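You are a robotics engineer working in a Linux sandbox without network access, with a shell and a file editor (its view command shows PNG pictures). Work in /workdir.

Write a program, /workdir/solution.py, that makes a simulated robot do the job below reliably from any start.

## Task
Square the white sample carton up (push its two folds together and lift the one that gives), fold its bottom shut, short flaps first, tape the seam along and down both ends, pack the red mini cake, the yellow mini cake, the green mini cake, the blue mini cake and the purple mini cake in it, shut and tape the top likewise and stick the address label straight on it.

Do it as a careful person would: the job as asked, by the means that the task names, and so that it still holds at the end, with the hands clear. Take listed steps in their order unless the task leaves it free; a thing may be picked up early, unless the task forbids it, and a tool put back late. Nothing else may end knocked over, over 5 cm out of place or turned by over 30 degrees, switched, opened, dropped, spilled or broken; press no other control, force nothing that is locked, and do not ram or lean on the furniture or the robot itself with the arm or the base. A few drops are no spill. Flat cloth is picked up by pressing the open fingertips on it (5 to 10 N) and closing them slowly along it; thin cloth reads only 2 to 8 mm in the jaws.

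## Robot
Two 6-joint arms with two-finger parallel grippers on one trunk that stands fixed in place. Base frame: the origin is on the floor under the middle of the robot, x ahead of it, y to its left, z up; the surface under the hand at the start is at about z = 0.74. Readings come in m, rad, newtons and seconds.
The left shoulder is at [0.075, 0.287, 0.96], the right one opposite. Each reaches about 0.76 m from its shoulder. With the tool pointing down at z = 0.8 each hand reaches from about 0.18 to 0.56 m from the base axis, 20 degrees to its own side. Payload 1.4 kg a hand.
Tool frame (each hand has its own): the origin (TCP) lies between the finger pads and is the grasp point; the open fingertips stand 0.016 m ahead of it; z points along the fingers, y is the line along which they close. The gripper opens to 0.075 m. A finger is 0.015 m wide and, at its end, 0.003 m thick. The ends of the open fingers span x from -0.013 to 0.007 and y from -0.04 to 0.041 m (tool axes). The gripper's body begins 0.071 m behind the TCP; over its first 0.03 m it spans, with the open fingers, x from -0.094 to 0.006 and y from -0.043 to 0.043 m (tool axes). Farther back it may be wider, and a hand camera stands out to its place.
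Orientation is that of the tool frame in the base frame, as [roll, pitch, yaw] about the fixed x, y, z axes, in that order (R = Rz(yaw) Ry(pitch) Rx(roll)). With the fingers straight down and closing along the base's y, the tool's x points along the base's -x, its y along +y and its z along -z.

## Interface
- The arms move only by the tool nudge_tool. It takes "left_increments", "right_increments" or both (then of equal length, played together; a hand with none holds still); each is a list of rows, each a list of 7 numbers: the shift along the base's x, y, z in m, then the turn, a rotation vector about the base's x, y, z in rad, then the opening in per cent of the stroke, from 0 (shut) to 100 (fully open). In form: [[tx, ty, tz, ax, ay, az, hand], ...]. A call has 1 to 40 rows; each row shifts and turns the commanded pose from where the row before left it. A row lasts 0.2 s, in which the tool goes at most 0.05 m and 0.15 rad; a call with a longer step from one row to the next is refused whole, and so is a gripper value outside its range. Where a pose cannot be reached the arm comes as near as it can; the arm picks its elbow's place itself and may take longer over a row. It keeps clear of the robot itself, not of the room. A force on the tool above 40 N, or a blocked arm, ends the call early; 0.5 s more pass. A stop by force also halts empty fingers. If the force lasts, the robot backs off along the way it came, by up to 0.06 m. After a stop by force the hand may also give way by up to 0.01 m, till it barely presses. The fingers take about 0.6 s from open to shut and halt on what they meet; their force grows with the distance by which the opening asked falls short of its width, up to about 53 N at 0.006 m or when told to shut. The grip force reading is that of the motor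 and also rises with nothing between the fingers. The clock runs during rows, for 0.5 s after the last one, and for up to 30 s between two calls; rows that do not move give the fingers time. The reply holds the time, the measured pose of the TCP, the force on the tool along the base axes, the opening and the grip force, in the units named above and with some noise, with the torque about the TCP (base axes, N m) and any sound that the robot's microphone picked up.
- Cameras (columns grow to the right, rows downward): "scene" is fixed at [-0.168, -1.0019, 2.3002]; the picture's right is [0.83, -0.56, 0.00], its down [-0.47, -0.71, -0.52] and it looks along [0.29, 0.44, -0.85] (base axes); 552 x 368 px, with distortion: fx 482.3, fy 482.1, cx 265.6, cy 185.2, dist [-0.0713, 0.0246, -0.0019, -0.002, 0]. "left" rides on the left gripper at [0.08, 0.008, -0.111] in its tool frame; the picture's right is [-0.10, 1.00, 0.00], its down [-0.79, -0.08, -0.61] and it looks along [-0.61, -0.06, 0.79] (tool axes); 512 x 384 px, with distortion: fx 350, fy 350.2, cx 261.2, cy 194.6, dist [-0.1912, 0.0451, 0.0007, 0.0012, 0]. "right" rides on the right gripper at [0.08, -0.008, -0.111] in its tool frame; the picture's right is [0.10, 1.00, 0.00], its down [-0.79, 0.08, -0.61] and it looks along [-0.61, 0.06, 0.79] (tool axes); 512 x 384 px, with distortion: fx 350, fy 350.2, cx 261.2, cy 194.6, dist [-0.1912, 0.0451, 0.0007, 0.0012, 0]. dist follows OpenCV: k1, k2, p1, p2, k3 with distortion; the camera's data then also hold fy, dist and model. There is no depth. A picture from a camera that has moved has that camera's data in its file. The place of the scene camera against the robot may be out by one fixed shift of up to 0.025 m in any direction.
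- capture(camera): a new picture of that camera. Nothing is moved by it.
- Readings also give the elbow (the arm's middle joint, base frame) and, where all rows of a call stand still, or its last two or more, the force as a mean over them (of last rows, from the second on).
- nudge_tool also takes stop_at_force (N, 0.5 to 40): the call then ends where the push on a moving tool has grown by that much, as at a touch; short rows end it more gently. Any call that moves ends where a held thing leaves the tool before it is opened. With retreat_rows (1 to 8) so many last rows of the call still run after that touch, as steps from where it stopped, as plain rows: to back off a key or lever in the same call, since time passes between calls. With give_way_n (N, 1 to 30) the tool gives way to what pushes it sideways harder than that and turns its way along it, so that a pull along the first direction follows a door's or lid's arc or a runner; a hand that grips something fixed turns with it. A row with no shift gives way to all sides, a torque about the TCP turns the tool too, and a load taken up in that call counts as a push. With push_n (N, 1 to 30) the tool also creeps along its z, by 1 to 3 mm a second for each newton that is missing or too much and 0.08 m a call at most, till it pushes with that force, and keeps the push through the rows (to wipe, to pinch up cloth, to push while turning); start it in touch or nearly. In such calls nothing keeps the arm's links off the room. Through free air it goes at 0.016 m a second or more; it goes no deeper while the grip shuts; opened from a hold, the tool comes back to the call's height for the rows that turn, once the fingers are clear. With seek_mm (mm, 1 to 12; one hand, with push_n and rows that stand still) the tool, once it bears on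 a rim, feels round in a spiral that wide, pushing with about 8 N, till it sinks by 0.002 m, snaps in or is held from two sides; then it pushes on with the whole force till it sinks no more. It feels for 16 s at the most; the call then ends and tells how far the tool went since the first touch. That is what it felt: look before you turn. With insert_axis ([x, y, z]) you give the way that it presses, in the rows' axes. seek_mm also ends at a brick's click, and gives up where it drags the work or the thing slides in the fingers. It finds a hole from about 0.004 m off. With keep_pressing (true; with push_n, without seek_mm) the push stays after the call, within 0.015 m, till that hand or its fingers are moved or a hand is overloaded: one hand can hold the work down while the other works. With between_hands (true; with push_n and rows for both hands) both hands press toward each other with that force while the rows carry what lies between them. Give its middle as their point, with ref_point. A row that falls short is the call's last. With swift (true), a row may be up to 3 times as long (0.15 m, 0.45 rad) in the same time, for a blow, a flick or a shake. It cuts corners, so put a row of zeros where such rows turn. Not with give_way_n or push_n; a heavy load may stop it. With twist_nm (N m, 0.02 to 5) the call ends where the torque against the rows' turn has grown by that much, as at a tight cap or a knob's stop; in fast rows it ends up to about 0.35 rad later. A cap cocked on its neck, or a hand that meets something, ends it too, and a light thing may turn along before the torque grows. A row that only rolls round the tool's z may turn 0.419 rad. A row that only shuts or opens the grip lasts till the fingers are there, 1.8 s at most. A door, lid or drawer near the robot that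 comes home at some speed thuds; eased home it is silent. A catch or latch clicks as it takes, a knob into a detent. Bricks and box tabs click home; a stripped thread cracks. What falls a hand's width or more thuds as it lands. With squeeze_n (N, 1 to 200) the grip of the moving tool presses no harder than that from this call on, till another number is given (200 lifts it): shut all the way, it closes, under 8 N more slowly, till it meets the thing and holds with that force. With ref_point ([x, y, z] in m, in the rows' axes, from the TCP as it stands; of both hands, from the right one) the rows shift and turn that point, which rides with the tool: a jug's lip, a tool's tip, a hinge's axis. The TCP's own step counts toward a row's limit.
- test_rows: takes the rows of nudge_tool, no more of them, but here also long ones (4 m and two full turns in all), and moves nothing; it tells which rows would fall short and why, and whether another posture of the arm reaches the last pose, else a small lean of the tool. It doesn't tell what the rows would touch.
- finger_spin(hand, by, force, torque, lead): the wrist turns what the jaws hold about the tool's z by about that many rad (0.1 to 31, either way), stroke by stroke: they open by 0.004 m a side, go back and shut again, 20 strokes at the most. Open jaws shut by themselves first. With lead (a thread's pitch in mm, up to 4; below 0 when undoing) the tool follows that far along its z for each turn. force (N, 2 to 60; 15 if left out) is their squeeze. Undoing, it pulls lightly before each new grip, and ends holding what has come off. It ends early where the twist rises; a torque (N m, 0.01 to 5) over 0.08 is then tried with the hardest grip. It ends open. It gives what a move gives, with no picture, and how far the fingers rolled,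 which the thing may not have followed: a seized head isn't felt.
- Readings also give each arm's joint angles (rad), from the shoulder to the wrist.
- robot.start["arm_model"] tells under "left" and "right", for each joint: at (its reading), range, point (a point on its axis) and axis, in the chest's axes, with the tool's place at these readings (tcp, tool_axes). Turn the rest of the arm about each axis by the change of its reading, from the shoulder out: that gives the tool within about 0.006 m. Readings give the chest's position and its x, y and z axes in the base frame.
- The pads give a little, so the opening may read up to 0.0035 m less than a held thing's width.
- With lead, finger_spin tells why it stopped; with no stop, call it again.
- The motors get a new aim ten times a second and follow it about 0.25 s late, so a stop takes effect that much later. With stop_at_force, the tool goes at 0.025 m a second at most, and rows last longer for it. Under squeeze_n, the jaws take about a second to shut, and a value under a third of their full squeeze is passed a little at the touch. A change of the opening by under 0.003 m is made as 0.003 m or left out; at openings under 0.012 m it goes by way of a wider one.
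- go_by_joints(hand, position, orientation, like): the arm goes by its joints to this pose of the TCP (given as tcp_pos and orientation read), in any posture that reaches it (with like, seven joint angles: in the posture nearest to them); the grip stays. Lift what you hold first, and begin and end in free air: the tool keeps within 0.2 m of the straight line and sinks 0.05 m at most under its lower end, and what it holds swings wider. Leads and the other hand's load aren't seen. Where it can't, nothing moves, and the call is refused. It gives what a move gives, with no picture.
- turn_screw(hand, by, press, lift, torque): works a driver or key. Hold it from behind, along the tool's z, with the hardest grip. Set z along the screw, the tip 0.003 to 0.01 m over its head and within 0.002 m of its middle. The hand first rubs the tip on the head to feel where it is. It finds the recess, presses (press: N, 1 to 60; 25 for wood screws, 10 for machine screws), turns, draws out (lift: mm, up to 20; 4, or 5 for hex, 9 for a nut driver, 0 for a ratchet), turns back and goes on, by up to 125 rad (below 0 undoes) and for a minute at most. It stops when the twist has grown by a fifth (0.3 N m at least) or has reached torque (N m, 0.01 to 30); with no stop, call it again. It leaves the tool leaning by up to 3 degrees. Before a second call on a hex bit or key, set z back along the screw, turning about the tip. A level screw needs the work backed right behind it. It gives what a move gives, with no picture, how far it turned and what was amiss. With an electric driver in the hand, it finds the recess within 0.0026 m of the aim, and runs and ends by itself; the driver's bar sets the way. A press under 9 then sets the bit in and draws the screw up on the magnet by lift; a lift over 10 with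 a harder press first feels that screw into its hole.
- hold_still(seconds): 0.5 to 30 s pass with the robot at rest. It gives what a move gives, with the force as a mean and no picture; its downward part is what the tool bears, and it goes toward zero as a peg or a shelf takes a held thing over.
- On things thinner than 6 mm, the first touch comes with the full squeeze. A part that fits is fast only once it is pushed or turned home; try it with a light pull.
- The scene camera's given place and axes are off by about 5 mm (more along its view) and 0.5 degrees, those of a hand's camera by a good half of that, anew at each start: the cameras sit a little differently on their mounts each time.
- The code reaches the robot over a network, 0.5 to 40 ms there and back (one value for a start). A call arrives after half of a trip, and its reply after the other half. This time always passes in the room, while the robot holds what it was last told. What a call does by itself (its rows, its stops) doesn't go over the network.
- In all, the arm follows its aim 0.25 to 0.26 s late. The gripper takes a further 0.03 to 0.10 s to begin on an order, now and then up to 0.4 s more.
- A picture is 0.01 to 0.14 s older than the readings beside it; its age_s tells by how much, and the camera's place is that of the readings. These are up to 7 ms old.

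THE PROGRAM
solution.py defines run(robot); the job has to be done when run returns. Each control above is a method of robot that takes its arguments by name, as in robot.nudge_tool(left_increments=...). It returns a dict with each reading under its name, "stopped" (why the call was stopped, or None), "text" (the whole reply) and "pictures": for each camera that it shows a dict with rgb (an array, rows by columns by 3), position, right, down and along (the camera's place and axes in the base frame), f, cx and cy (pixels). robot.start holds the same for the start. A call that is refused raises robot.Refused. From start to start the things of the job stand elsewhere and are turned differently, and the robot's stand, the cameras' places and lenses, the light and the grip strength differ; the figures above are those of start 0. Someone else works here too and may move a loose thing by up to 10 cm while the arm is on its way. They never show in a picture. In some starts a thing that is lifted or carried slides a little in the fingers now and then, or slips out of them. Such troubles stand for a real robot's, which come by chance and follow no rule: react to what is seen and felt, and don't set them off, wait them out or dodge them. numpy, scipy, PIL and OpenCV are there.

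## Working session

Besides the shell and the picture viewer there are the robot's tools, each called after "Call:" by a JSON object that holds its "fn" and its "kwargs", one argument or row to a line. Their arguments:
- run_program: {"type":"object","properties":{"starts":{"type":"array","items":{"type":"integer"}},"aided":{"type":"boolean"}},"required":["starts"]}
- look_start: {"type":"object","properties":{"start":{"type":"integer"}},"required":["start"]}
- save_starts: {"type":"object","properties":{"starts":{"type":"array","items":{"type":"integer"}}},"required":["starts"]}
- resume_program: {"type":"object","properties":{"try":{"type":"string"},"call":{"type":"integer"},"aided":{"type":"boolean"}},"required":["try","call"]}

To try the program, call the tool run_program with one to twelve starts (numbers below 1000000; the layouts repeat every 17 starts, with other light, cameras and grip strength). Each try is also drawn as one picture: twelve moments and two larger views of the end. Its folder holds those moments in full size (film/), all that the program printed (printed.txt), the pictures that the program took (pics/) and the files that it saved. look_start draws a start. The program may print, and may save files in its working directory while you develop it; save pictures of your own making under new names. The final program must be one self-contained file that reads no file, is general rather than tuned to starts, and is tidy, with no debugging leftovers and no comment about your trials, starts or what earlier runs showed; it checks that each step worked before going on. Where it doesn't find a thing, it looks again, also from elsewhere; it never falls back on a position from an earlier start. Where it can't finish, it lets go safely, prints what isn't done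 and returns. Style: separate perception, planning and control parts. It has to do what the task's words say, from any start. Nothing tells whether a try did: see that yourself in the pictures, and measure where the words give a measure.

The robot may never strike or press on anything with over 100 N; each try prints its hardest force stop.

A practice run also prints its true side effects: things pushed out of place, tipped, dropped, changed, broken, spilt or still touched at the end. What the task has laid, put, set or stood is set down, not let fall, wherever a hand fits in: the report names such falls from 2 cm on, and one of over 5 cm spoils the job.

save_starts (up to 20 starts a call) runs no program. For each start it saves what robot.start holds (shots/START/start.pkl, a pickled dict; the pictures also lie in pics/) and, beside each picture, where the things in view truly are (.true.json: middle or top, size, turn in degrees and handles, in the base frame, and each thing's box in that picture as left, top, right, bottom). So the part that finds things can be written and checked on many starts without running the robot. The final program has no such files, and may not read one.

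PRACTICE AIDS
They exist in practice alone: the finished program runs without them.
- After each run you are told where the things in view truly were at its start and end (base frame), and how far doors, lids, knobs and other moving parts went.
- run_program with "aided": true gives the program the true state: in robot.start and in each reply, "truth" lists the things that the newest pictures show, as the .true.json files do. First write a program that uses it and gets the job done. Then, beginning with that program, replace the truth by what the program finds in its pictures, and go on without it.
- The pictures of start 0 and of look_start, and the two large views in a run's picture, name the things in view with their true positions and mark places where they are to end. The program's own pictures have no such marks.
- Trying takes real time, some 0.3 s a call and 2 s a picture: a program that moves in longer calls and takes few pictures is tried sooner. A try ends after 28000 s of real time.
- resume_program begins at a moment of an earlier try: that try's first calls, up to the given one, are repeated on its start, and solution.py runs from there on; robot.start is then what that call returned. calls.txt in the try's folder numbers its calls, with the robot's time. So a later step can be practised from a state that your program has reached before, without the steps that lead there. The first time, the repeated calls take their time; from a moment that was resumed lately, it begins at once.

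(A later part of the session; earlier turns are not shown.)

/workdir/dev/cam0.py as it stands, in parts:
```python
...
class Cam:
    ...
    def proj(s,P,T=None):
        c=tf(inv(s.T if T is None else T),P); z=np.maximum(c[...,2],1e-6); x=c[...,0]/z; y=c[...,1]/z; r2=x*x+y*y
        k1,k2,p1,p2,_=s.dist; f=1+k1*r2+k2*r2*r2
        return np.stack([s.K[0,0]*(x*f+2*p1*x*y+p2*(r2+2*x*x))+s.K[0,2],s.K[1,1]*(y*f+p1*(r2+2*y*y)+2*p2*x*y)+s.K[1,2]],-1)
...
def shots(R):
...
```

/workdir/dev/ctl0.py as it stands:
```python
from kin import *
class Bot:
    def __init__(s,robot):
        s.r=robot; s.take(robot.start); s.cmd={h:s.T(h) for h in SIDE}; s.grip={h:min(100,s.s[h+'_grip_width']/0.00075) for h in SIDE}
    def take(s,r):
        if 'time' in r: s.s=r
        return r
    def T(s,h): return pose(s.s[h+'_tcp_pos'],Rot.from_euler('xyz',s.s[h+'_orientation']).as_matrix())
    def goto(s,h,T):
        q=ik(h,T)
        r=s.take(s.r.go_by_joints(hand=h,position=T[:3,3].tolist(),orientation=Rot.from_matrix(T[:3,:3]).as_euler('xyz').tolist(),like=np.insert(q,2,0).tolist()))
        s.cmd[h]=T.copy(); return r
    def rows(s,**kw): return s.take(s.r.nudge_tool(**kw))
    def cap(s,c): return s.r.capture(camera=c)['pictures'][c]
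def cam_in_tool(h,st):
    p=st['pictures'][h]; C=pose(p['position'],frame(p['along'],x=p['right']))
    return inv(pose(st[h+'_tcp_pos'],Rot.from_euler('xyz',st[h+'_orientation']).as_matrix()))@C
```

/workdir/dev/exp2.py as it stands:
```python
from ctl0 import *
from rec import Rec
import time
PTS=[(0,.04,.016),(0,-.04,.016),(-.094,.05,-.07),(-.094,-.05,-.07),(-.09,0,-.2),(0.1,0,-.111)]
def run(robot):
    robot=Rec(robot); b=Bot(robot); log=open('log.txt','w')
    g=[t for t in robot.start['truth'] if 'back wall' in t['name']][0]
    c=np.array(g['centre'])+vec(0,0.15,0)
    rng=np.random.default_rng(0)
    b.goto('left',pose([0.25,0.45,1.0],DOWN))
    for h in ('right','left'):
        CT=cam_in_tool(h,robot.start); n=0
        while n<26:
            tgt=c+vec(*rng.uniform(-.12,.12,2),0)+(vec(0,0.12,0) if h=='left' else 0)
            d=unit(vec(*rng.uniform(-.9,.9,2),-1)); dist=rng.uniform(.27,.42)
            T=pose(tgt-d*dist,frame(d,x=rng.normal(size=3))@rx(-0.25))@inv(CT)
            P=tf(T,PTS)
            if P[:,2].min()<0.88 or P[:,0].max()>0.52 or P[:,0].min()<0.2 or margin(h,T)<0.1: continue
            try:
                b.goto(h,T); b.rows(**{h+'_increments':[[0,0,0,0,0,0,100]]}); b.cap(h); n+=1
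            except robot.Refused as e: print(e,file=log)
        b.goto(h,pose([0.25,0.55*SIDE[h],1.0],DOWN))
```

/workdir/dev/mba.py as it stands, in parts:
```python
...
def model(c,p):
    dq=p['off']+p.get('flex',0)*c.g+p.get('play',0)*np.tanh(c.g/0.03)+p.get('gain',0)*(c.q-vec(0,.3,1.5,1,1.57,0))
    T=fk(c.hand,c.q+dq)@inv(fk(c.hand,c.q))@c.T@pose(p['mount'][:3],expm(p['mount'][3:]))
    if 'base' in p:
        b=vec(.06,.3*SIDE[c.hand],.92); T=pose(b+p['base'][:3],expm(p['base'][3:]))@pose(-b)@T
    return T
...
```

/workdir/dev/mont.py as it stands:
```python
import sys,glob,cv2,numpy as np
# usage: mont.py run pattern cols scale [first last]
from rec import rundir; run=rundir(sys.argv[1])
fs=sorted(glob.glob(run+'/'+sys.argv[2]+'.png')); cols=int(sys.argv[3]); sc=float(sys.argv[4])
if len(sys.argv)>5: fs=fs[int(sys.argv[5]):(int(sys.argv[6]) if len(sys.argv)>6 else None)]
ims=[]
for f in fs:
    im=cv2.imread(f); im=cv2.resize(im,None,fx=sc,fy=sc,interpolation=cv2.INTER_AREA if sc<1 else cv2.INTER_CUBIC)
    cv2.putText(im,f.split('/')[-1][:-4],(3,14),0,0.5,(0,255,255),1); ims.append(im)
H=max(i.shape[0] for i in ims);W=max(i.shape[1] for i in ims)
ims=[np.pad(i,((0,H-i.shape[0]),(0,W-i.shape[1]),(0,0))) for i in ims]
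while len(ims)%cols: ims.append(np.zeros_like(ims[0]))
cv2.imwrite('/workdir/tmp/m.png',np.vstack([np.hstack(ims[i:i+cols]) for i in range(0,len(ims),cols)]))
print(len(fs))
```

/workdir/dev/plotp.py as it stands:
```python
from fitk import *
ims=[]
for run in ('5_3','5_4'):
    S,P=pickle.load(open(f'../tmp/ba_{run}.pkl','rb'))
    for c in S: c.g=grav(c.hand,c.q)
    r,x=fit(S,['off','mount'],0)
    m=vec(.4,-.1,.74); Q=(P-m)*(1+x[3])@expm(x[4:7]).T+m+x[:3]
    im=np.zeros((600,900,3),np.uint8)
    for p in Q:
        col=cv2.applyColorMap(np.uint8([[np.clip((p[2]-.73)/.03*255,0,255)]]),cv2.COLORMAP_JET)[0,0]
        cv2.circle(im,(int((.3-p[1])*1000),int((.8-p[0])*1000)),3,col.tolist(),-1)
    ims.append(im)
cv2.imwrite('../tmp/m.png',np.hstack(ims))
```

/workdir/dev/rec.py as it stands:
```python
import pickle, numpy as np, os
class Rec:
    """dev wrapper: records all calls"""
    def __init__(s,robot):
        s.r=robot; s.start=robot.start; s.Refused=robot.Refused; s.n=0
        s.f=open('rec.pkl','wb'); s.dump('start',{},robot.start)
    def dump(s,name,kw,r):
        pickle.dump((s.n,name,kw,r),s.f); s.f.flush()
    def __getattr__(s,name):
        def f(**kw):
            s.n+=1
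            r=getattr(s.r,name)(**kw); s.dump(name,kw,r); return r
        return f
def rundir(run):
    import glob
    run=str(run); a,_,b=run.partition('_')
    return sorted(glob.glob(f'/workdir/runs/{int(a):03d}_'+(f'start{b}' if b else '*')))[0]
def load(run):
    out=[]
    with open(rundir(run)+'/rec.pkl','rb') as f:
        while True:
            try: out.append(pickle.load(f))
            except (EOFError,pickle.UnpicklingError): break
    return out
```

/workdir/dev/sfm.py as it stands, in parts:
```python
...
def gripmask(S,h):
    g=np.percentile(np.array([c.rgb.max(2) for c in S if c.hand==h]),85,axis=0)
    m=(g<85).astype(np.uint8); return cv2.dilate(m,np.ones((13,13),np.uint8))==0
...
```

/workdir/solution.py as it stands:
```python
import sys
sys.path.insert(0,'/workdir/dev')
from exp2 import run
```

View /workdir/tmp/m.png

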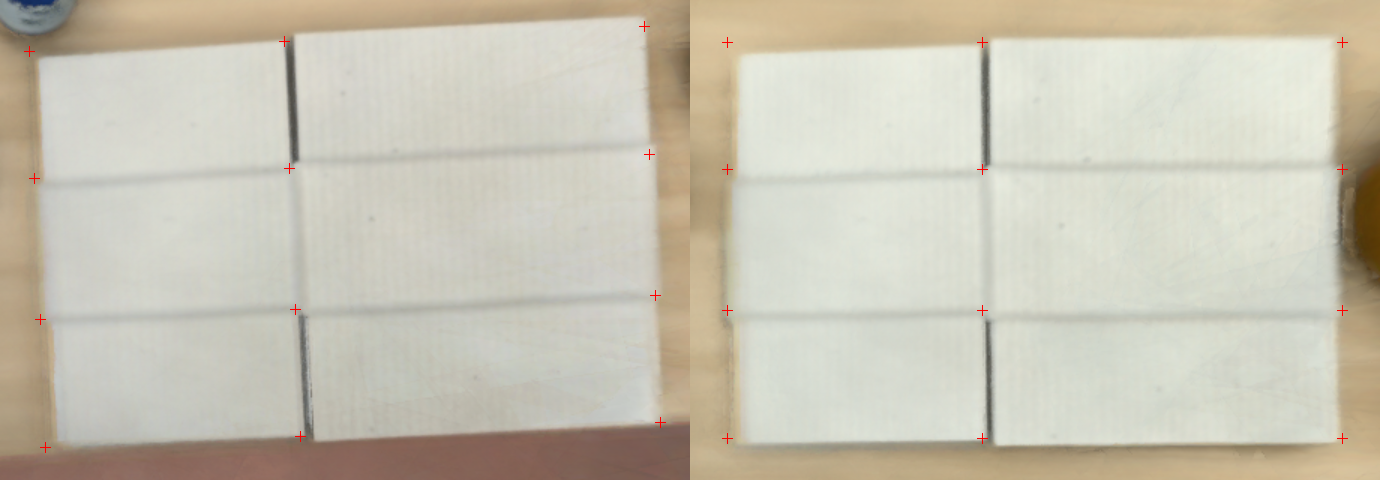

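```bash
cd /workdir
cd dev; mkdir -p old; mv exp1.py exp2.py plotp.py old/; cat > geometry.py <<'EOF'
import time

import cv2
import numpy as np
from scipy.optimize import least_squares
from scipy.sparse import coo_matrix
from scipy.sparse.csgraph import connected_components
from scipy.spatial.transform import Rotation

# =====================================================================================
# Geometry and arm kinematics
# =====================================================================================
PI = np.pi
DEG = PI / 180
EX, EY, EZ = np.eye(3)
TABLE_Z = 0.74
SIDE = {"left": 1, "right": -1}
OTHER = {"left": "right", "right": "left"}


class Failure(Exception):
    """A step did not work."""


def vec(*values):
    return np.array(values, float)


def norm(v):
    return float(np.linalg.norm(v))


def unit(v):
    return np.asarray(v, float) / norm(v)


def wrap(angle, period=2 * PI):
    return (angle + period / 2) % period - period / 2


def heading(angle):
    return vec(np.cos(angle), np.sin(angle), 0)


def azimuth(v):
    return float(np.arctan2(v[1], v[0]))


def rx(a):
    c, s = np.cos(a), np.sin(a)
    return np.array([[1, 0, 0], [0, c, -s], [0, s, c]])


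def ry(a):
    c, s = np.cos(a), np.sin(a)
    return np.array([[c, 0, s], [0, 1, 0], [-s, 0, c]])


def rz(a):
    c, s = np.cos(a), np.sin(a)
    return np.array([[c, -s, 0], [s, c, 0], [0, 0, 1]])


def expm(v):
    return cv2.Rodrigues(np.asarray(v, float))[0]


def logm(R):
    return Rotation.from_matrix(R).as_rotvec()


def cross(a, b):
    return vec(a[1] * b[2] - a[2] * b[1], a[2] * b[0] - a[0] * b[2], a[0] * b[1] - a[1] * b[0])


def pose(p=(0, 0, 0), R=None):
    T = np.eye(4)
    T[:3, 3] = p
    if R is not None:
        T[:3, :3] = R
    return T


def inv(T):
    return pose(-T[:3, :3].T @ T[:3, 3], T[:3, :3].T)


def tf(T, points):
    return np.asarray(points, float) @ T[:3, :3].T + T[:3, 3]


def shifted(T, shift):
    return pose(T[:3, 3] + shift, T[:3, :3])


def turned(T, R, about):
    """T turned by R about a fixed point."""
    return pose(about, R) @ pose(-np.asarray(about, float)) @ T


def frame(z, x=None, y=None):
    """Axes with the given z, and with x or y as near as can be to the one given."""
    z = unit(z)
    if x is None:
        x = cross(y, z)
    x = unit(np.asarray(x, float) - z * np.dot(x, z))
    return np.column_stack([x, cross(z, x), z])


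def placed(R, point, at):
    """The pose with axes R that brings its own `point` to `at`."""
    return pose(np.asarray(at, float) - R @ np.asarray(point, float), R)


def difference(A, B):
    """Shift and rotation vector that lead from pose A to pose B."""
    return np.r_[B[:3, 3] - A[:3, 3], logm(B[:3, :3] @ A[:3, :3].T)]


def moved(T, d):
    return pose(T[:3, 3] + d[:3], expm(d[3:]) @ T[:3, :3])


JOINT_LOW = vec(-2.583, -1.535, 0.035, -1.535, 0.035, -2.059)
JOINT_HIGH = vec(3.019, 2.059, 3.054, 1.535, 3.106, 2.059)
ELBOW_STRAIGHT = np.arctan2(0.06, 0.245)
TOOL_AXES = np.array([[0, 0, 1.0], [0, 1, 0], [-1, 0, 0]])
WRIST_TO_TCP = vec(0.044, 0, 0.1663)
FINGERS_DOWN = np.diag([-1.0, 1, -1])


def arm_base(hand):
    return vec(0.06, 0.3 * SIDE[hand], 0.96)


def chain(hand, q):
    """Tool pose, joint places and joint axes of the nominal arm."""
    s = -SIDE[hand]
    R = rz(s * q[0])
    base = arm_base(hand)
    shoulder, pitch_axis = base + R[:, 0] * 0.02, R[:, 1]
    R = R @ ry(q[1])
    elbow = shoulder + R[:, 2] * 0.264
    R = R @ ry(q[2] - PI / 2)
    knuckle = elbow + R @ vec(0.245, 0, 0.06)
    R = R @ ry(q[3])
    wrist, yaw_axis = knuckle + R[:, 0] * 0.074, -s * R[:, 2]
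    R = R @ rz(-s * (q[4] - PI / 2)) @ rx(s * q[5]) @ TOOL_AXES
    return (pose(wrist + R @ WRIST_TO_TCP, R), np.array([base, shoulder, elbow, knuckle, wrist, wrist]),
            np.array([s * EZ, pitch_axis, pitch_axis, pitch_axis, yaw_axis, s * R[:, 2]]))


def forward(hand, q):
    return chain(hand, q)[0]


def inverse(hand, T):
    """Joint angles for a tool pose (elbow up), or None beyond reach."""
    s = -SIDE[hand]
    w = T[:3, 3] - T[:3, :3] @ WRIST_TO_TCP - arm_base(hand)
    swing = azimuth(w)
    M = rz(-swing) @ T[:3, :3] @ TOOL_AXES.T
    yaw = np.arcsin(min(1, max(-1, M[1, 0])))
    pitch = wrap(np.arctan2(-M[2, 0], M[0, 0]) - PI / 2) + PI / 2
    N = rz(-yaw) @ ry(-pitch) @ M
    r, h = np.hypot(w[0], w[1]) - 0.02 - 0.074 * np.cos(pitch), w[2] + 0.074 * np.sin(pitch)
    upper, fore = 0.264, np.hypot(0.245, 0.06)
    c = (r * r + h * h - upper ** 2 - fore ** 2) / (2 * upper * fore)
    if abs(c) > 1:
        return None
    bend = np.arccos(c)
    shoulder = np.arctan2(r, h) - np.arctan2(fore * np.sin(bend), upper + fore * np.cos(bend))
    elbow = bend + ELBOW_STRAIGHT
    return vec(s * swing, shoulder, elbow, pitch - shoulder - elbow + PI / 2, PI / 2 - s * yaw,
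               s * np.arctan2(N[2, 1], N[1, 1]))


def joint_margin(q):
    """How far (rad) a posture is from the joints' ends and from the stretched elbow."""
    if q is None:
        return -3.0
    return min((q - JOINT_LOW).min(), (JOINT_HIGH - q).min(), 0.6 * (q[2] - ELBOW_STRAIGHT - 0.2))


class ArmModel:
    """How the true arm differs from its readings: joint zeros, base, camera mount and sag."""
    SPREAD = np.r_[vec(0.4, 0.7, 0.7, 2.5, 2, 2) * DEG, [0.012] * 3, vec(1, 1.5, 0.7) * DEG, [0.003] * 3, [0.3 * DEG] * 3]
    FLEX = vec(0, 0.05, 0.02, 0.5, 0.8, 0.5) * DEG
    PLAY = vec(0, 0, 0, 0.13, 0.07, 0) * DEG

    def __init__(self, hand, errors=None):
        self.hand = hand
        self.errors = np.zeros(18) if errors is None else errors
        self.zeros = self.errors[:6]
        self.base = shifted(turned(np.eye(4), expm(self.errors[9:12]), arm_base(hand)), self.errors[6:9])
        self.mount = pose(self.errors[12:15], expm(self.errors[15:]))
        self.load = (0.0, vec(0, 0, 0))

    def sag(self, q):
        T, places, axes = chain(self.hand, q)
        centres = np.array([(places[1] + places[2]) / 2, (places[2] + places[3]) / 2, (places[3] + places[4]) / 2,
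                            tf(T, (-0.044, 0, -0.17)), tf(T, (-0.035, 0, -0.11)), tf(T, self.load[1])])
        weights = 9.81 * vec(1.3, 0.9, 0.4, 0.35, 0.65, self.load[0])
        torque = np.zeros(6)
        for j in range(1, 6):
            lever = weights[j - 1:] @ (centres[j - 1:] - places[j])
            torque[j] = lever[0] * axes[j, 1] - lever[1] * axes[j, 0]
        return self.FLEX * torque + self.PLAY * np.tanh(torque / 0.03)

    def true_pose(self, q, sag=None):
        return self.base @ forward(self.hand, q + self.zeros + (self.sag(q) if sag is None else sag))

    def joints_for(self, T):
        """The joint readings at which the tool truly is at T, or None beyond reach."""
        q = inverse(self.hand, inv(self.base) @ T)
        return None if q is None else q - self.zeros - self.sag(q - self.zeros)

    def margin(self, T):
        q = inverse(self.hand, inv(self.base) @ T)
        return joint_margin(None if q is None else q - self.zeros)
EOF
cat > pick_survey.py <<'EOF'
from geometry import *
import pickle,sys
from ctl0 import cam_in_tool
np.set_printoptions(precision=2,suppress=True,linewidth=170)
st=pickle.load(open('../shots/0/start.pkl','rb')); CT={h:cam_in_tool(h,st) for h in SIDE}
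import sfm; from cam0 import Cam,shots; from rec import load
S=shots(load('5_3')); MASK={h:sfm.gripmask(S,h) for h in SIDE}; cam=S[0]
cv2.imwrite('../tmp/mask.png',np.hstack([MASK['left'],MASK['right']]).astype(np.uint8)*255)
PTS=[(0,.04,.016),(0,-.04,.016),(-.094,.05,-.07),(-.094,-.05,-.07),(-.09,0,-.2),(0.1,0,-.111)]
G=np.array([(x,y,.74) for x in np.arange(.32,.7,.05) for y in np.arange(-.72,.33,.05)])
rng=np.random.default_rng(1)
def skew(v):
    z=v[...,0]*0; return np.stack([np.stack([z,-v[...,2],v[...,1]],-1),np.stack([v[...,2],z,-v[...,0]],-1),np.stack([-v[...,1],v[...,0],z],-1)],-2)
def jac(h,q,camera=True):
    f=lambda e:(lambda m:m.true_pose(q,0)@(CT[h]@m.mount if camera else np.eye(4)))(ArmModel(h,e))
    T=f(np.zeros(18)); B=np.zeros((6,36)); o=0 if h=='left' else 18
    for j in range(18): B[:,o+j]=difference(T,f(np.eye(18)[j]*1e-5))/1e-5
    return T,B
C=[]
for h in SIDE:
    n=0
    while n<250:
        q=rng.uniform([-.8,-.5,.8,-.2,.7,-1.85],[.8,.9,2.3,1.4,2.45,1.85]).round(1); T=forward(h,q); P=tf(T,PTS)
        if P[:,2].min()<.92 or P[:,0].max()>.45 or P[:,0].min()<.17 or (P[:,1]*SIDE[h]).min()<.03: continue
        Tc,B=jac(h,q); c=tf(inv(Tc),G); uv=cam.proj(G,Tc)
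        ok=(c[:,2]>.1)&(np.hypot(c[:,0],c[:,1])<c[:,2]*1.1)&(uv[:,0]>5)&(uv[:,0]<506)&(uv[:,1]>5)&(uv[:,1]<378)&(np.linalg.norm(c,axis=1)<.62)
        ok&=(Tc[2,3]-.74)>0.55*np.linalg.norm(c,axis=1)
        ok[ok]=MASK[h][uv[ok,1].astype(int),uv[ok,0].astype(int)]
        if ok.sum()<28: continue
        d=G-Tc[:3,3]; Jc=np.zeros((len(c),2,3));Jc[:,0,0]=Jc[:,1,1]=350/c[:,2];Jc[:,:,2]=-350*c[:,:2]/c[:,2:]**2
        Jp=Jc@Tc[:3,:3].T*ok[:,None,None]; Jk=np.concatenate([-Jp,Jp@skew(d)],2)
        C.append((h,q,B,Jk,Jp[:,:,:2],ok)); n+=1
# test postures
TEST=[]
for h in SIDE:
    n=0
    while n<30:
        T=pose([rng.uniform(.3,.55),rng.uniform(-.4,.1),rng.uniform(.75,1.0)],rz(rng.uniform(-.9,.9))@ry(-rng.uniform(0,1.5))@FINGERS_DOWN@rz(rng.uniform(-1.6,1.6)))
        q=inverse(h,T)
        if joint_margin(q)>0.05: TEST.append((T,jac(h,q,False)[1])); n+=1
TP=np.array([T[:3,3] for T,_ in TEST]); JT=np.concatenate([np.r_[B[:3],B[3:]*.15] for _,B in TEST])
GA=np.concatenate([np.r_[np.c_[EX,EY,cross(EZ,p)],np.c_[0*EX,0*EX,EZ*.15]] for p in TP]); JT=JT-GA@np.linalg.lstsq(GA,JT,rcond=None)[0]
def score(sel):
    n=len(sel); Jk=np.array([C[i][3] for i in sel]);Jp=np.array([C[i][4] for i in sel]);B=np.concatenate([C[i][2] for i in sel])
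    V=np.einsum('knia,knib->nab',Jp,Jp)+np.eye(2); W=np.einsum('knia,knib->kanb',Jk,Jp).reshape(6*n,-1,2)
    U=np.zeros((6*n,6*n))
    for k in range(n): j=Jk[k].reshape(-1,6); U[6*k:6*k+6,6*k:6*k+6]=j.T@j
    Y=(W[:,:,None,:]@np.linalg.inv(V)[None])[:,:,0]; U=(U-Y.reshape(6*n,-1)@W.reshape(6*n,-1).T)/.5**2
    N=np.diag(np.tile(1/np.r_[[.0004]*3,[.0015]*3]**2,n)); U=N-N@np.linalg.solve(U+N,N)
    cov=np.linalg.inv(B.T@U@B+np.diag(np.tile(1/ArmModel.SPREAD**2,2)))
    cnt=sum(C[i][5].astype(int) for i in sel)
    return np.sqrt(np.einsum('ij,jk,ik',JT,cov,JT)/len(TEST))*1000,np.mean(cnt<2)
K=7
sel=list(rng.choice(250,K))+list(250+rng.choice(250,K)); f=lambda s:np.dot(score(s),[1,3]); best=f(sel)
for it in range(5000):
    k=rng.integers(2*K); s=list(sel); s[k]=rng.integers(250)+(250 if k>=K else 0); v=f(s)
    if v<best: best,sel=v,s
print(score(sel))
for i in sel: print(C[i][0],C[i][1].tolist(),forward(*C[i][:2])[:3,3],C[i][5].sum())
EOF
time python3 pick_survey.py
```

```text
(np.float64(1.4238677197043887), np.float64(0.005952380952380952))
left [-0.4, -0.4, 2.1, 1.3, 1.3, -1.6] [0.2 0.4 1. ] 34
left [0.8, 0.1, 2.1, 1.1, 2.4, -1.0] [0.3 0.2 1. ] 28
left [0.6, 0.1, 1.6, 1.0, 1.6, 0.4] [0.4 0.1 1. ] 63
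left [0.4, -0.4, 2.3, 0.4, 1.2, 1.7] [0.3 0.1 1. ] 54
left [0.2, 0.0, 2.2, 0.3, 0.8, 1.4] [0.4 0.1 1. ] 53
left [0.2, 0.4, 1.7, 1.3, 0.8, 1.6] [0.3 0.1 1. ] 33
left [0.6, 0.3, 1.4, 1.2, 1.8, -0.8] [0.4 0.1 1. ] 59
right [0.2, 0.3, 1.9, 0.8, 0.8, 1.8] [ 0.4 -0.1  1. ] 56
right [-0.8, 0.4, 1.4, 1.3, 1.6, -1.1] [ 0.3 -0.6  1. ] 56
right [0.7, -0.1, 2.2, 0.5, 2.4, -0.9] [ 0.4 -0.2  1. ] 47
right [-0.8, 0.0, 2.1, 0.9, 0.9, 1.4] [ 0.4 -0.4  1. ] 60
right [0.4, 0.2, 1.3, 1.4, 1.5, 1.5] [ 0.4 -0.1  1.1] 59
right [-0.3, -0.0, 1.7, 1.3, 1.8, 1.6] [ 0.4 -0.4  1. ] 44
right [-0.0, -0.2, 2.2, 0.7, 2.3, -1.8] [ 0.4 -0.4  1. ] 60
real	0m22.305s
user	0m33.424s
sys	0m0.305s
```

View /workdir/tmp/mask.png

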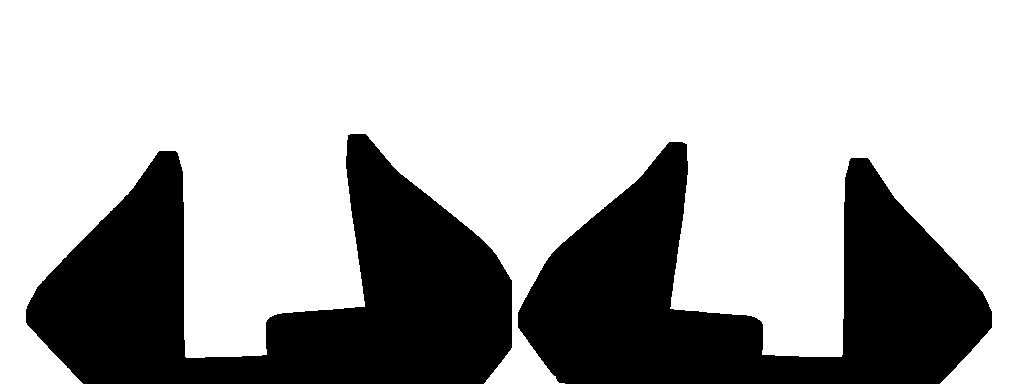

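```bash
cd /workdir/dev; cat > views.py <<'EOF'
from geometry import *


# =====================================================================================
# Perception: pictures and self-calibration
# =====================================================================================
class View:
    """A picture together with the place of its camera."""

    def __init__(self, picture, hand=None, joints=None, model=None):
        self.rgb = picture["rgb"]
        self.K = np.array([[picture["f"], 0, picture["cx"]], [0, picture.get("fy", picture["f"]), picture["cy"]], [0, 0, 1]])
        self.dist = np.array(picture.get("dist", np.zeros(5)), float)
        self.hand, self.joints = hand, joints
        self.T = pose(picture["position"], frame(picture["along"], x=picture["right"]))
        if hand:
            self.in_tool = inv(forward(hand, joints)) @ self.T
            self.sag = model.sag(joints)
            self.T = self.pose_under(model)

    def pose_under(self, model):
        return model.true_pose(self.joints, self.sag) @ self.in_tool @ model.mount

    @property
    def eye(self):
        return self.T[:3, 3]

    def project(self, points):
        """Pixels of points; those behind or far beside the camera land outside the picture."""
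        c = tf(inv(self.T), points)
        depth = np.maximum(c[..., 2], 1e-6)
        x, y = c[..., 0] / depth, c[..., 1] / depth
        r2 = x * x + y * y
        k1, k2, p1, p2, _ = self.dist
        k = 1 + k1 * r2 + k2 * r2 * r2
        uv = np.stack([self.K[0, 0] * (x * k + 2 * p1 * x * y + p2 * (r2 + 2 * x * x)) + self.K[0, 2],
                       self.K[1, 1] * (y * k + p1 * (r2 + 2 * y * y) + 2 * p2 * x * y) + self.K[1, 2]], -1)
        return np.where((r2 > 2)[..., None], -1000.0, uv)

    def shows(self, uv, border=3):
        height, width = self.rgb.shape[:2]
        return (uv[..., 0] > border) & (uv[..., 0] < width - 1 - border) & (uv[..., 1] > border) & (uv[..., 1] < height - 1 - border)

    def directions(self, uv):
        """Undistorted image-plane coordinates of pixels."""
        return cv2.undistortPointsIter(np.asarray(uv, float).reshape(-1, 1, 2), self.K, self.dist, None, None,
                                       (3, 20, 1e-6)).reshape(-1, 2)

    def rays(self, uv):
        xy = self.directions(uv)
        return np.c_[xy, np.ones(len(xy))] @ self.T[:3, :3].T

    def at_height(self, uv, z):
        rays = self.rays(uv)
        return self.eye + rays * ((z - self.eye[2]) / rays[:, 2])[:, None]

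    def sample(self, image, uv):
        """Image values at pixels given as an array of shape (rows, columns, 2)."""
        uv = uv.astype(np.float32)
        return cv2.remap(image, uv[..., 0], uv[..., 1], cv2.INTER_LINEAR)

    def not_dark(self):
        """Pixels well clear of the black gripper and of the picture's border."""
        value = cv2.blur(self.rgb.max(2), (3, 3))
        mask = np.pad((value > 0.45 * np.percentile(value, 80))[1:-1, 1:-1], 1)
        return cv2.erode(mask.astype(np.uint8), np.ones((9, 9), np.uint8))


def plane_grid(T, x_range, y_range, step):
    """Points of a rectangle in the xy plane of pose T; rows run along x, columns along y."""
    X, Y = np.meshgrid(np.arange(*x_range, step), np.arange(*y_range, step), indexing="ij")
    return tf(T, np.stack([X, Y, 0 * X], -1))


def table_features(view):
    """Specks and grain of the table top, found in the picture as it would look from straight above."""
    grid = plane_grid(pose((0, 0, TABLE_Z + 0.005)), (0.15, 0.9), (-0.85, 0.45), 0.001)
    uv = view.project(grid)
    near = np.linalg.norm(grid - view.eye, axis=-1) < min(0.68, 2.1 * (view.eye[2] - TABLE_Z))
    weight = ((view.sample(view.not_dark().astype(np.float32), uv) > 0.99) & near).astype(np.float32)
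    grey = view.sample(np.log(cv2.cvtColor(view.rgb, cv2.COLOR_RGB2GRAY).astype(np.float32) + 10), uv)

    def smooth(sigma):
        return cv2.GaussianBlur(grey * weight, (0, 0), sigma) / (cv2.GaussianBlur(weight, (0, 0), sigma) + 1e-6)

    texture = (128 + 110 * np.tanh((smooth(1) - smooth(8)) * weight / 0.08)).astype(np.uint8)
    sift = cv2.SIFT_create(contrastThreshold=0.02, edgeThreshold=8)
    found = sift.detect(texture, cv2.erode(weight.astype(np.uint8), np.ones((9, 9), np.uint8)))
    spots = sorted({(round(k.pt[0], 2), round(k.pt[1], 2)) for k in found if k.size < 12})
    if len(spots) < 20:
        return None
    keys, descriptors = sift.compute(texture, [cv2.KeyPoint(x, y, 7, 0) for x, y in spots])
    points = grid[0, 0] + 0.001 * np.array([(k.pt[1], k.pt[0], 0) for k in keys])
    pixels = view.project(points)
    colour = view.sample(cv2.blur(view.rgb, (7, 7)).astype(np.float32), pixels[:, None])[:, 0] + 1
    return dict(points=points.astype(np.float32), xy=view.directions(pixels), descriptors=descriptors,
                warmth=np.log(colour[:, 0] / colour[:, 2]))


def match_features(a, b):
    """Index pairs of the features that two views share."""
    cost = (a["descriptors"] ** 2).sum(1)[:, None] + (b["descriptors"] ** 2).sum(1) - 2 * a["descriptors"] @ b["descriptors"].T
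    for k in (0, 1):
        cost[np.abs(a["points"][:, k, None] - b["points"][:, k]) > 0.08] = 1e9
    i, j = np.arange(len(cost)), cost.argmin(1)
    best, mutual = cost[i, j], cost.argmin(0)[j] == i
    cost[i, j] = 1e9
    keep = mutual & (best < 0.64 * cost.min(1)) & (best < 1e8)
    i, j = i[keep], j[keep]
    if len(i) >= 10:
        _, inliers = cv2.findHomography(a["points"][i, :2] * 1000, b["points"][j, :2] * 1000, cv2.RANSAC, 4.0)
        if inliers is not None and inliers.sum() >= 10:
            return i[inliers.ravel() > 0], j[inliers.ravel() > 0]
    return i[:0], j[:0]


def feature_tracks(views):
    """Observations (view, point, direction) of points seen more than once, their rough places, and which are wood."""
    features = {k: f for k, f in enumerate(map(table_features, views)) if f}
    offsets = dict(zip(features, np.cumsum([0] + [len(f["xy"]) for f in features.values()])))
    links = [np.stack([offsets[a] + i, offsets[b] + j]) for a in features for b in features if a < b
             for i, j in [match_features(features[a], features[b])]]
    links = np.concatenate(links, 1)
    seen_in = np.concatenate([np.full(len(f["xy"]), k) for k, f in features.items()])
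    xy, places, warmth = (np.concatenate([f[name] for f in features.values()]) for name in ("xy", "points", "warmth"))
    _, label = connected_components(coo_matrix((np.ones(links.shape[1]), links), shape=(len(xy),) * 2), directed=False)
    count, view_count = np.bincount(label), np.bincount(np.unique(label * 100 + seen_in) // 100)
    keep = (count[label] >= 2) & (view_count[label] == count[label])
    seen_in, xy, places, warmth = seen_in[keep], xy[keep], places[keep], warmth[keep]
    point = np.unique(label[keep], return_inverse=True)[1]
    wood = np.zeros(len(point))
    for hand in SIDE:
        own = np.array([v.hand == hand for v in views])[seen_in]
        if own.sum() < 200:
            raise Failure("the %s camera shows too little of the table" % hand)
        low, high = np.percentile(warmth[own], (3, 90))
        wood[own] = np.abs(warmth[own] - np.median(warmth[own & (warmth > (low + high) / 2)])) < 0.12
    count = np.bincount(point)
    places = np.stack([np.bincount(point, places[:, k]) / count for k in range(3)], 1)
    return seen_in, point, xy, places, np.bincount(point, wood) / count > 0.7


def skew(v):
    zero = 0 * v[:, 0]
    return np.array([[zero, -v[:, 2], v[:, 1]], [v[:, 2], zero, -v[:, 0]], [-v[:, 1], v[:, 0], zero]]).transpose(2, 0, 1)


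def summed(index, values, size):
    total = np.zeros(size + values.shape[1:])
    np.add.at(total, index, values)
    return total


def calibrate(views, tracks=None):
    """Bundle adjustment of both arms' errors from views of the table. Returns the models and the misfit (px)."""
    seen_in, point, xy, places, wood = tracks or feature_tracks(views)
    n, m = len(views), len(places)
    spread = np.tile(ArmModel.SPREAD, 2)
    slack = np.tile(np.r_[[0.0003] * 3, [0.0012] * 3], n)

    def models_of(errors):
        return {hand: ArmModel(hand, errors[18 * k:18 * k + 18]) for k, hand in enumerate(SIDE)}

    def cameras(errors):
        models = models_of(errors)
        return [v.pose_under(models[v.hand]) for v in views]

    def tool_offsets(errors):
        models = models_of(errors)
        return np.concatenate([models[v.hand].true_pose(v.joints, v.sag)[:3, 3] - forward(v.hand, v.joints)[:3, 3]
                               for v in views]) / 0.012

    errors, play = np.zeros(36), np.zeros(6 * n)
    for step in range(18):
        ideal, offsets = cameras(errors), tool_offsets(errors)
        if step % 6 == 0:
            nearby = [errors + e for e in np.eye(36) * 1e-5]
            by_error = np.array([np.concatenate([difference(A, B) for A, B in zip(ideal, cameras(e))]) for e in nearby]).T / 1e-5
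            by_all = np.c_[by_error, np.eye(6 * n)]
            by_offset = np.c_[np.array([tool_offsets(e) - offsets for e in nearby]).T / 1e-5, np.zeros((3 * n, 6 * n))]
        T = np.array([moved(A, d) for A, d in zip(ideal, play.reshape(n, 6))])[seen_in]
        ray = places[point] - T[:, :3, 3]
        local = np.einsum("nji,nj->ni", T[:, :3, :3], ray)
        residual = (local[:, :2] / local[:, 2:] - xy) * 350
        by_point = np.zeros((len(ray), 2, 3))
        by_point[:, 0, 0] = by_point[:, 1, 1] = 350 / local[:, 2]
        by_point[:, :, 2] = -350 * local[:, :2] / local[:, 2:] ** 2
        by_point = by_point @ T[:, :3, :3].transpose(0, 2, 1)
        J = np.concatenate([-by_point, by_point @ skew(ray), by_point, residual[:, :, None]], 2)
        misfit = np.linalg.norm(residual, axis=1)
        N = J.transpose(0, 2, 1) @ J / (0.8 ** 2 * (1 + (misfit / max(0.6, 20 * 0.6 ** step)) ** 2))[:, None, None]
        per_view, per_point = summed(seen_in, N[:, :6], (n,)), summed(point, N[:, 6:9], (m,))
        height = places[:, 2] - TABLE_Z
        flatness = np.where(wood, 1 / (0.001 ** 2 * (1 + (height / max(0.0015, 0.03 * 0.65 ** step)) ** 2)), 1 / 0.03 ** 2)
        per_point[:, 2, 8] += flatness
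        per_point[:, 2, 9] += flatness * height
        V = np.linalg.inv(per_point[:, :, 6:9] + 100 * np.eye(3))
        W = summed((seen_in, point), N[:, :6, 6:9], (n, m)).transpose(0, 2, 1, 3).reshape(6 * n, m, 3)
        Y = np.einsum("anj,njk->ank", W, V).reshape(6 * n, -1)
        A = -Y @ W.reshape(6 * n, -1).T
        for k in range(n):
            A[6 * k:6 * k + 6, 6 * k:6 * k + 6] += per_view[k, :, :6]
        gradient = per_view[:, :, 9].ravel() - Y @ per_point[:, :, 9].ravel()
        prior = 1 / np.r_[spread, slack] ** 2
        change = -np.linalg.solve(by_all.T @ A @ by_all + by_offset.T @ by_offset + np.diag(prior),
                                  by_all.T @ gradient + by_offset.T @ offsets + prior * np.r_[errors, play])
        errors, play = errors + change[:36], play + change[36:]
        places = places - np.einsum("njk,nk->nj", V, per_point[:, :, 9] + np.einsum("anj,a->nj", W, by_all @ change))
    models = models_of(errors)
    for view, d in zip(views, play.reshape(n, 6)):
        view.T = moved(view.pose_under(models[view.hand]), d)
    return models, float(np.median(misfit))
EOF
cat > control.py <<'EOF'
from views import *


# =====================================================================================
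# Control: moving the arms
# =====================================================================================
STROKE = 0.075


class Arms:
    """Both arms, moved in true coordinates through their calibrated models."""

    def __init__(self, robot):
        self.robot = robot
        self.reading = robot.start
        self.model = {hand: ArmModel(hand) for hand in SIDE}
        self.aim = {hand: self.read_pose(hand) for hand in SIDE}
        self.opening = {hand: STROKE for hand in SIDE}

    def joints(self, hand):
        return np.delete(np.array(self.reading[hand + "_joint angles"], float), 2)

    def read_pose(self, hand):
        return pose(self.reading[hand + "_tcp_pos"], Rotation.from_euler("xyz", self.reading[hand + "_orientation"]).as_matrix())

    def where(self, hand):
        """The true pose of the tool."""
        return self.model[hand].true_pose(self.joints(hand))

    def aimed(self, hand):
        """The true pose that the last command stands for."""
        q = inverse(hand, self.aim[hand])
        return self.model[hand].true_pose(self.joints(hand) if q is None else q)

    def width(self, hand):
        return self.reading[hand + "_grip_width"]

    def force(self, hand):
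        return np.array(self.reading[hand + "_contact_force"], float)

    def look(self, camera):
        picture = self.robot.capture(camera=camera)["pictures"][camera]
        return View(picture, camera, self.joints(camera), self.model[camera]) if camera in SIDE else View(picture)

    def command_for(self, hand, T):
        q = self.model[hand].joints_for(T)
        if q is None:
            raise Failure("a pose is beyond the reach of the %s arm" % hand)
        return forward(hand, q)

    def play(self, commands, **options):
        """Send lists of (commanded pose, opening), one per hand. Returns why the motion was cut short, or None."""
        count = max(map(len, commands.values()))
        for first in range(0, count, 40):
            arguments = dict(options)
            for hand, steps in commands.items():
                rows = []
                for k in range(first, min(count, first + 40)):
                    T, self.opening[hand] = steps[min(k, len(steps) - 1)]
                    rows.append(difference(self.aim[hand], T).tolist() + [100 * min(1, max(0, self.opening[hand] / STROKE))])
                    self.aim[hand] = T
                arguments[hand + "_increments"] = rows
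            self.reading = self.robot.nudge_tool(**arguments)
            if self.reading["stopped"]:
                for hand in commands:
                    self.aim[hand] = self.read_pose(hand)
                return self.reading["stopped"]
        return None

    def follow(self, paths, speed=0.12, turn=0.5, opening=None, rest=0, **options):
        """Lead each hand through its true poses, all hands in step, at up to speed (m/s) and turn (rad/s)."""
        count = max(map(len, paths.values()))
        paths = {hand: [self.aimed(hand)] + list(path) + [path[-1]] * (count - len(path)) for hand, path in paths.items()}
        legs = {hand: [difference(A, B) for A, B in zip(path, path[1:])] for hand, path in paths.items()}
        seconds = np.max([[max(norm(d[:3]) / min(speed, 0.22), norm(d[3:]) / min(turn, 0.68), 1e-6) for d in steps]
                          for steps in legs.values()], 0)
        clock = np.r_[0, np.cumsum(seconds)]
        rows = max(1, int(np.ceil(clock[-1] / 0.2)))
        places = np.interp(np.arange(1, rows + 1) / rows * clock[-1], clock, np.arange(count + 1))
        commands = {}
        for hand, path in paths.items():
            start, end = self.opening[hand], (opening or {}).get(hand, self.opening[hand])
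            commands[hand] = []
            for row, place in enumerate(places):
                k = min(int(place), count - 1)
                commands[hand].append((self.command_for(hand, moved(path[k], legs[hand][k] * (place - k))),
                                       start + (end - start) * min(1, (row + 1) / min(rows, 3))))
            commands[hand] += commands[hand][-1:] * rest
        return self.play(commands, **options)

    def go(self, hand, *path, opening=None, **options):
        return self.follow({hand: path}, opening=None if opening is None else {hand: opening}, **options)

    def swing(self, targets, speed=1.0, opening=None):
        """Move by the joints through lists of postures, both hands at once."""
        commands = {}
        for hand, postures in targets.items():
            start = inverse(hand, self.aim[hand])
            postures = [self.joints(hand) if start is None else start] + list(postures)
            poses = [forward(hand, a + (b - a) * s) for a, b in zip(postures, postures[1:]) for s in np.linspace(0, 1, 61)[1:]]
            poses[0:0] = [self.aim[hand]]
            steps = np.array([difference(A, B) for A, B in zip(poses, poses[1:])])
            rows = np.maximum(np.linalg.norm(steps[:, :3], axis=1) / 0.046, np.linalg.norm(steps[:, 3:], axis=1) / 0.14) / speed
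            clock = np.r_[0, np.cumsum(rows + 1e-9)]
            places = np.interp(np.linspace(0, clock[-1], int(np.ceil(clock[-1])) + 1)[1:], clock, np.arange(len(poses)))
            width = (opening or {}).get(hand, self.opening[hand])
            commands[hand] = [(moved(poses[k], steps[k] * (place - k)), width)
                              for place in places for k in [min(int(place), len(steps) - 1)]]
        return self.play(commands)

    def jump(self, hand, q):
        """A quick move of an empty hand through free air."""
        T = forward(hand, q)
        self.reading = self.robot.go_by_joints(hand=hand, position=T[:3, 3].tolist(), like=np.insert(q, 2, 0).tolist(),
                                               orientation=Rotation.from_matrix(T[:3, :3]).as_euler("xyz").tolist())
        self.aim[hand] = self.read_pose(hand) if self.reading["stopped"] else T
        return self.reading["stopped"]

    def grip(self, openings, rows=3, **options):
        return self.play({hand: [(self.aim[hand], width)] * rows for hand, width in openings.items()}, **options)

    def rest(self, seconds=0.5):
        self.reading = self.robot.hold_still(seconds=seconds)

    def settle(self, targets, tolerance=0.0015, tries=3):
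        """Make up for the joints' friction till the tools truly stand at their targets."""
        for _ in range(tries):
            errors = {hand: difference(self.where(hand), T) for hand, T in targets.items()}
            off = {hand: d for hand, d in errors.items() if norm(d[:3]) > tolerance or norm(d[3:]) > 10 * tolerance}
            if not off:
                break
            self.follow({hand: [moved(self.aimed(hand), 0.8 * d)] for hand, d in off.items()})
EOF
cat > survey.py <<'EOF'
from control import *
SURVEY = {
    "left": [(-0.4, -0.4, 2.1, 1.3, 1.3, -1.6), (0.8, 0.1, 2.1, 1.1, 2.4, -1.0), (0.6, 0.3, 1.4, 1.2, 1.8, -0.8),
             (0.6, 0.1, 1.6, 1.0, 1.6, 0.4), (0.4, -0.4, 2.3, 0.4, 1.2, 1.7), (0.2, 0.0, 2.2, 0.3, 0.8, 1.4),
             (0.2, 0.4, 1.7, 1.3, 0.8, 1.6), (0.0, 0.0, 1.5, 1.4, 1.57, 0.0)],
    "right": [(0.7, -0.1, 2.2, 0.5, 2.4, -0.9), (0.0, -0.2, 2.2, 0.7, 2.3, -1.8), (-0.8, 0.4, 1.4, 1.3, 1.6, -1.1),
              (-0.8, 0.0, 2.1, 0.9, 0.9, 1.4), (-0.3, 0.0, 1.7, 1.3, 1.8, 1.6), (0.4, 0.2, 1.3, 1.4, 1.5, 1.5),
              (0.2, 0.3, 1.9, 0.8, 0.8, 1.8), (0.0, -0.1, 1.5, 1.3, 1.57, 0.0)]}
PARK = {"left": vec(-0.5, -0.3, 1.7, 1.3, 1.57, 0), "right": vec(-0.7, -0.3, 1.7, 1.3, 1.57, 0)}
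def survey(arms):
    views=[]
    arms.swing({h:[PARK[h]] for h in SIDE})
    for hand in SIDE:
        for q in SURVEY[hand]:
            arms.jump(hand,vec(*q)); arms.rest(); views.append(arms.look(hand))
        arms.jump(hand,PARK[hand])
    return views
EOF
cat > exp3.py <<'EOF'
from survey import *
from rec import Rec
import pickle
def run(robot):
    robot=Rec(robot); arms=Arms(robot); t=time.time()
    views=survey(arms); sc=arms.look('scene'); t1=time.time()
    arms.model,mis=calibrate(views)
    pickle.dump((views,sc,arms.model),open('survey.pkl','wb'))
    log=open('log.txt','w'); print('misfit',mis,t1-t,time.time()-t1,file=log)
    # touch the table with each hand
    truth={t['name']:t for t in robot.start['truth']}
    c=np.array(truth['white sample carton back wall']['centre']) if 'white sample carton back wall' in truth else None
    if c is not None:
      for tilt in (0.15,0.8):
        T=placed(rz(azimuth(c-arm_base('right')))@ry(-tilt)@FINGERS_DOWN,(0,0,.016),c+vec(0,0,0.05))
        if arms.model['right'].margin(T)<0.02: continue
        arms.swing({'right':[arms.model['right'].joints_for(T)]},opening={'right':0})
        for k in range(9):
            arms.go('right',shifted(T,vec(0,0,-0.03-0.004*k)))
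            W=arms.where('right'); print(tilt,k,(tf(arms.aimed('right'),(0,0,.016))*1000).round(1),(tf(W,(0,0,.016))*1000).round(1),arms.force('right'),file=log)
        arms.go('right',T)
EOF
sed -i 's/exp2/exp3/' ../solution.py
```

```text
(no output)
```

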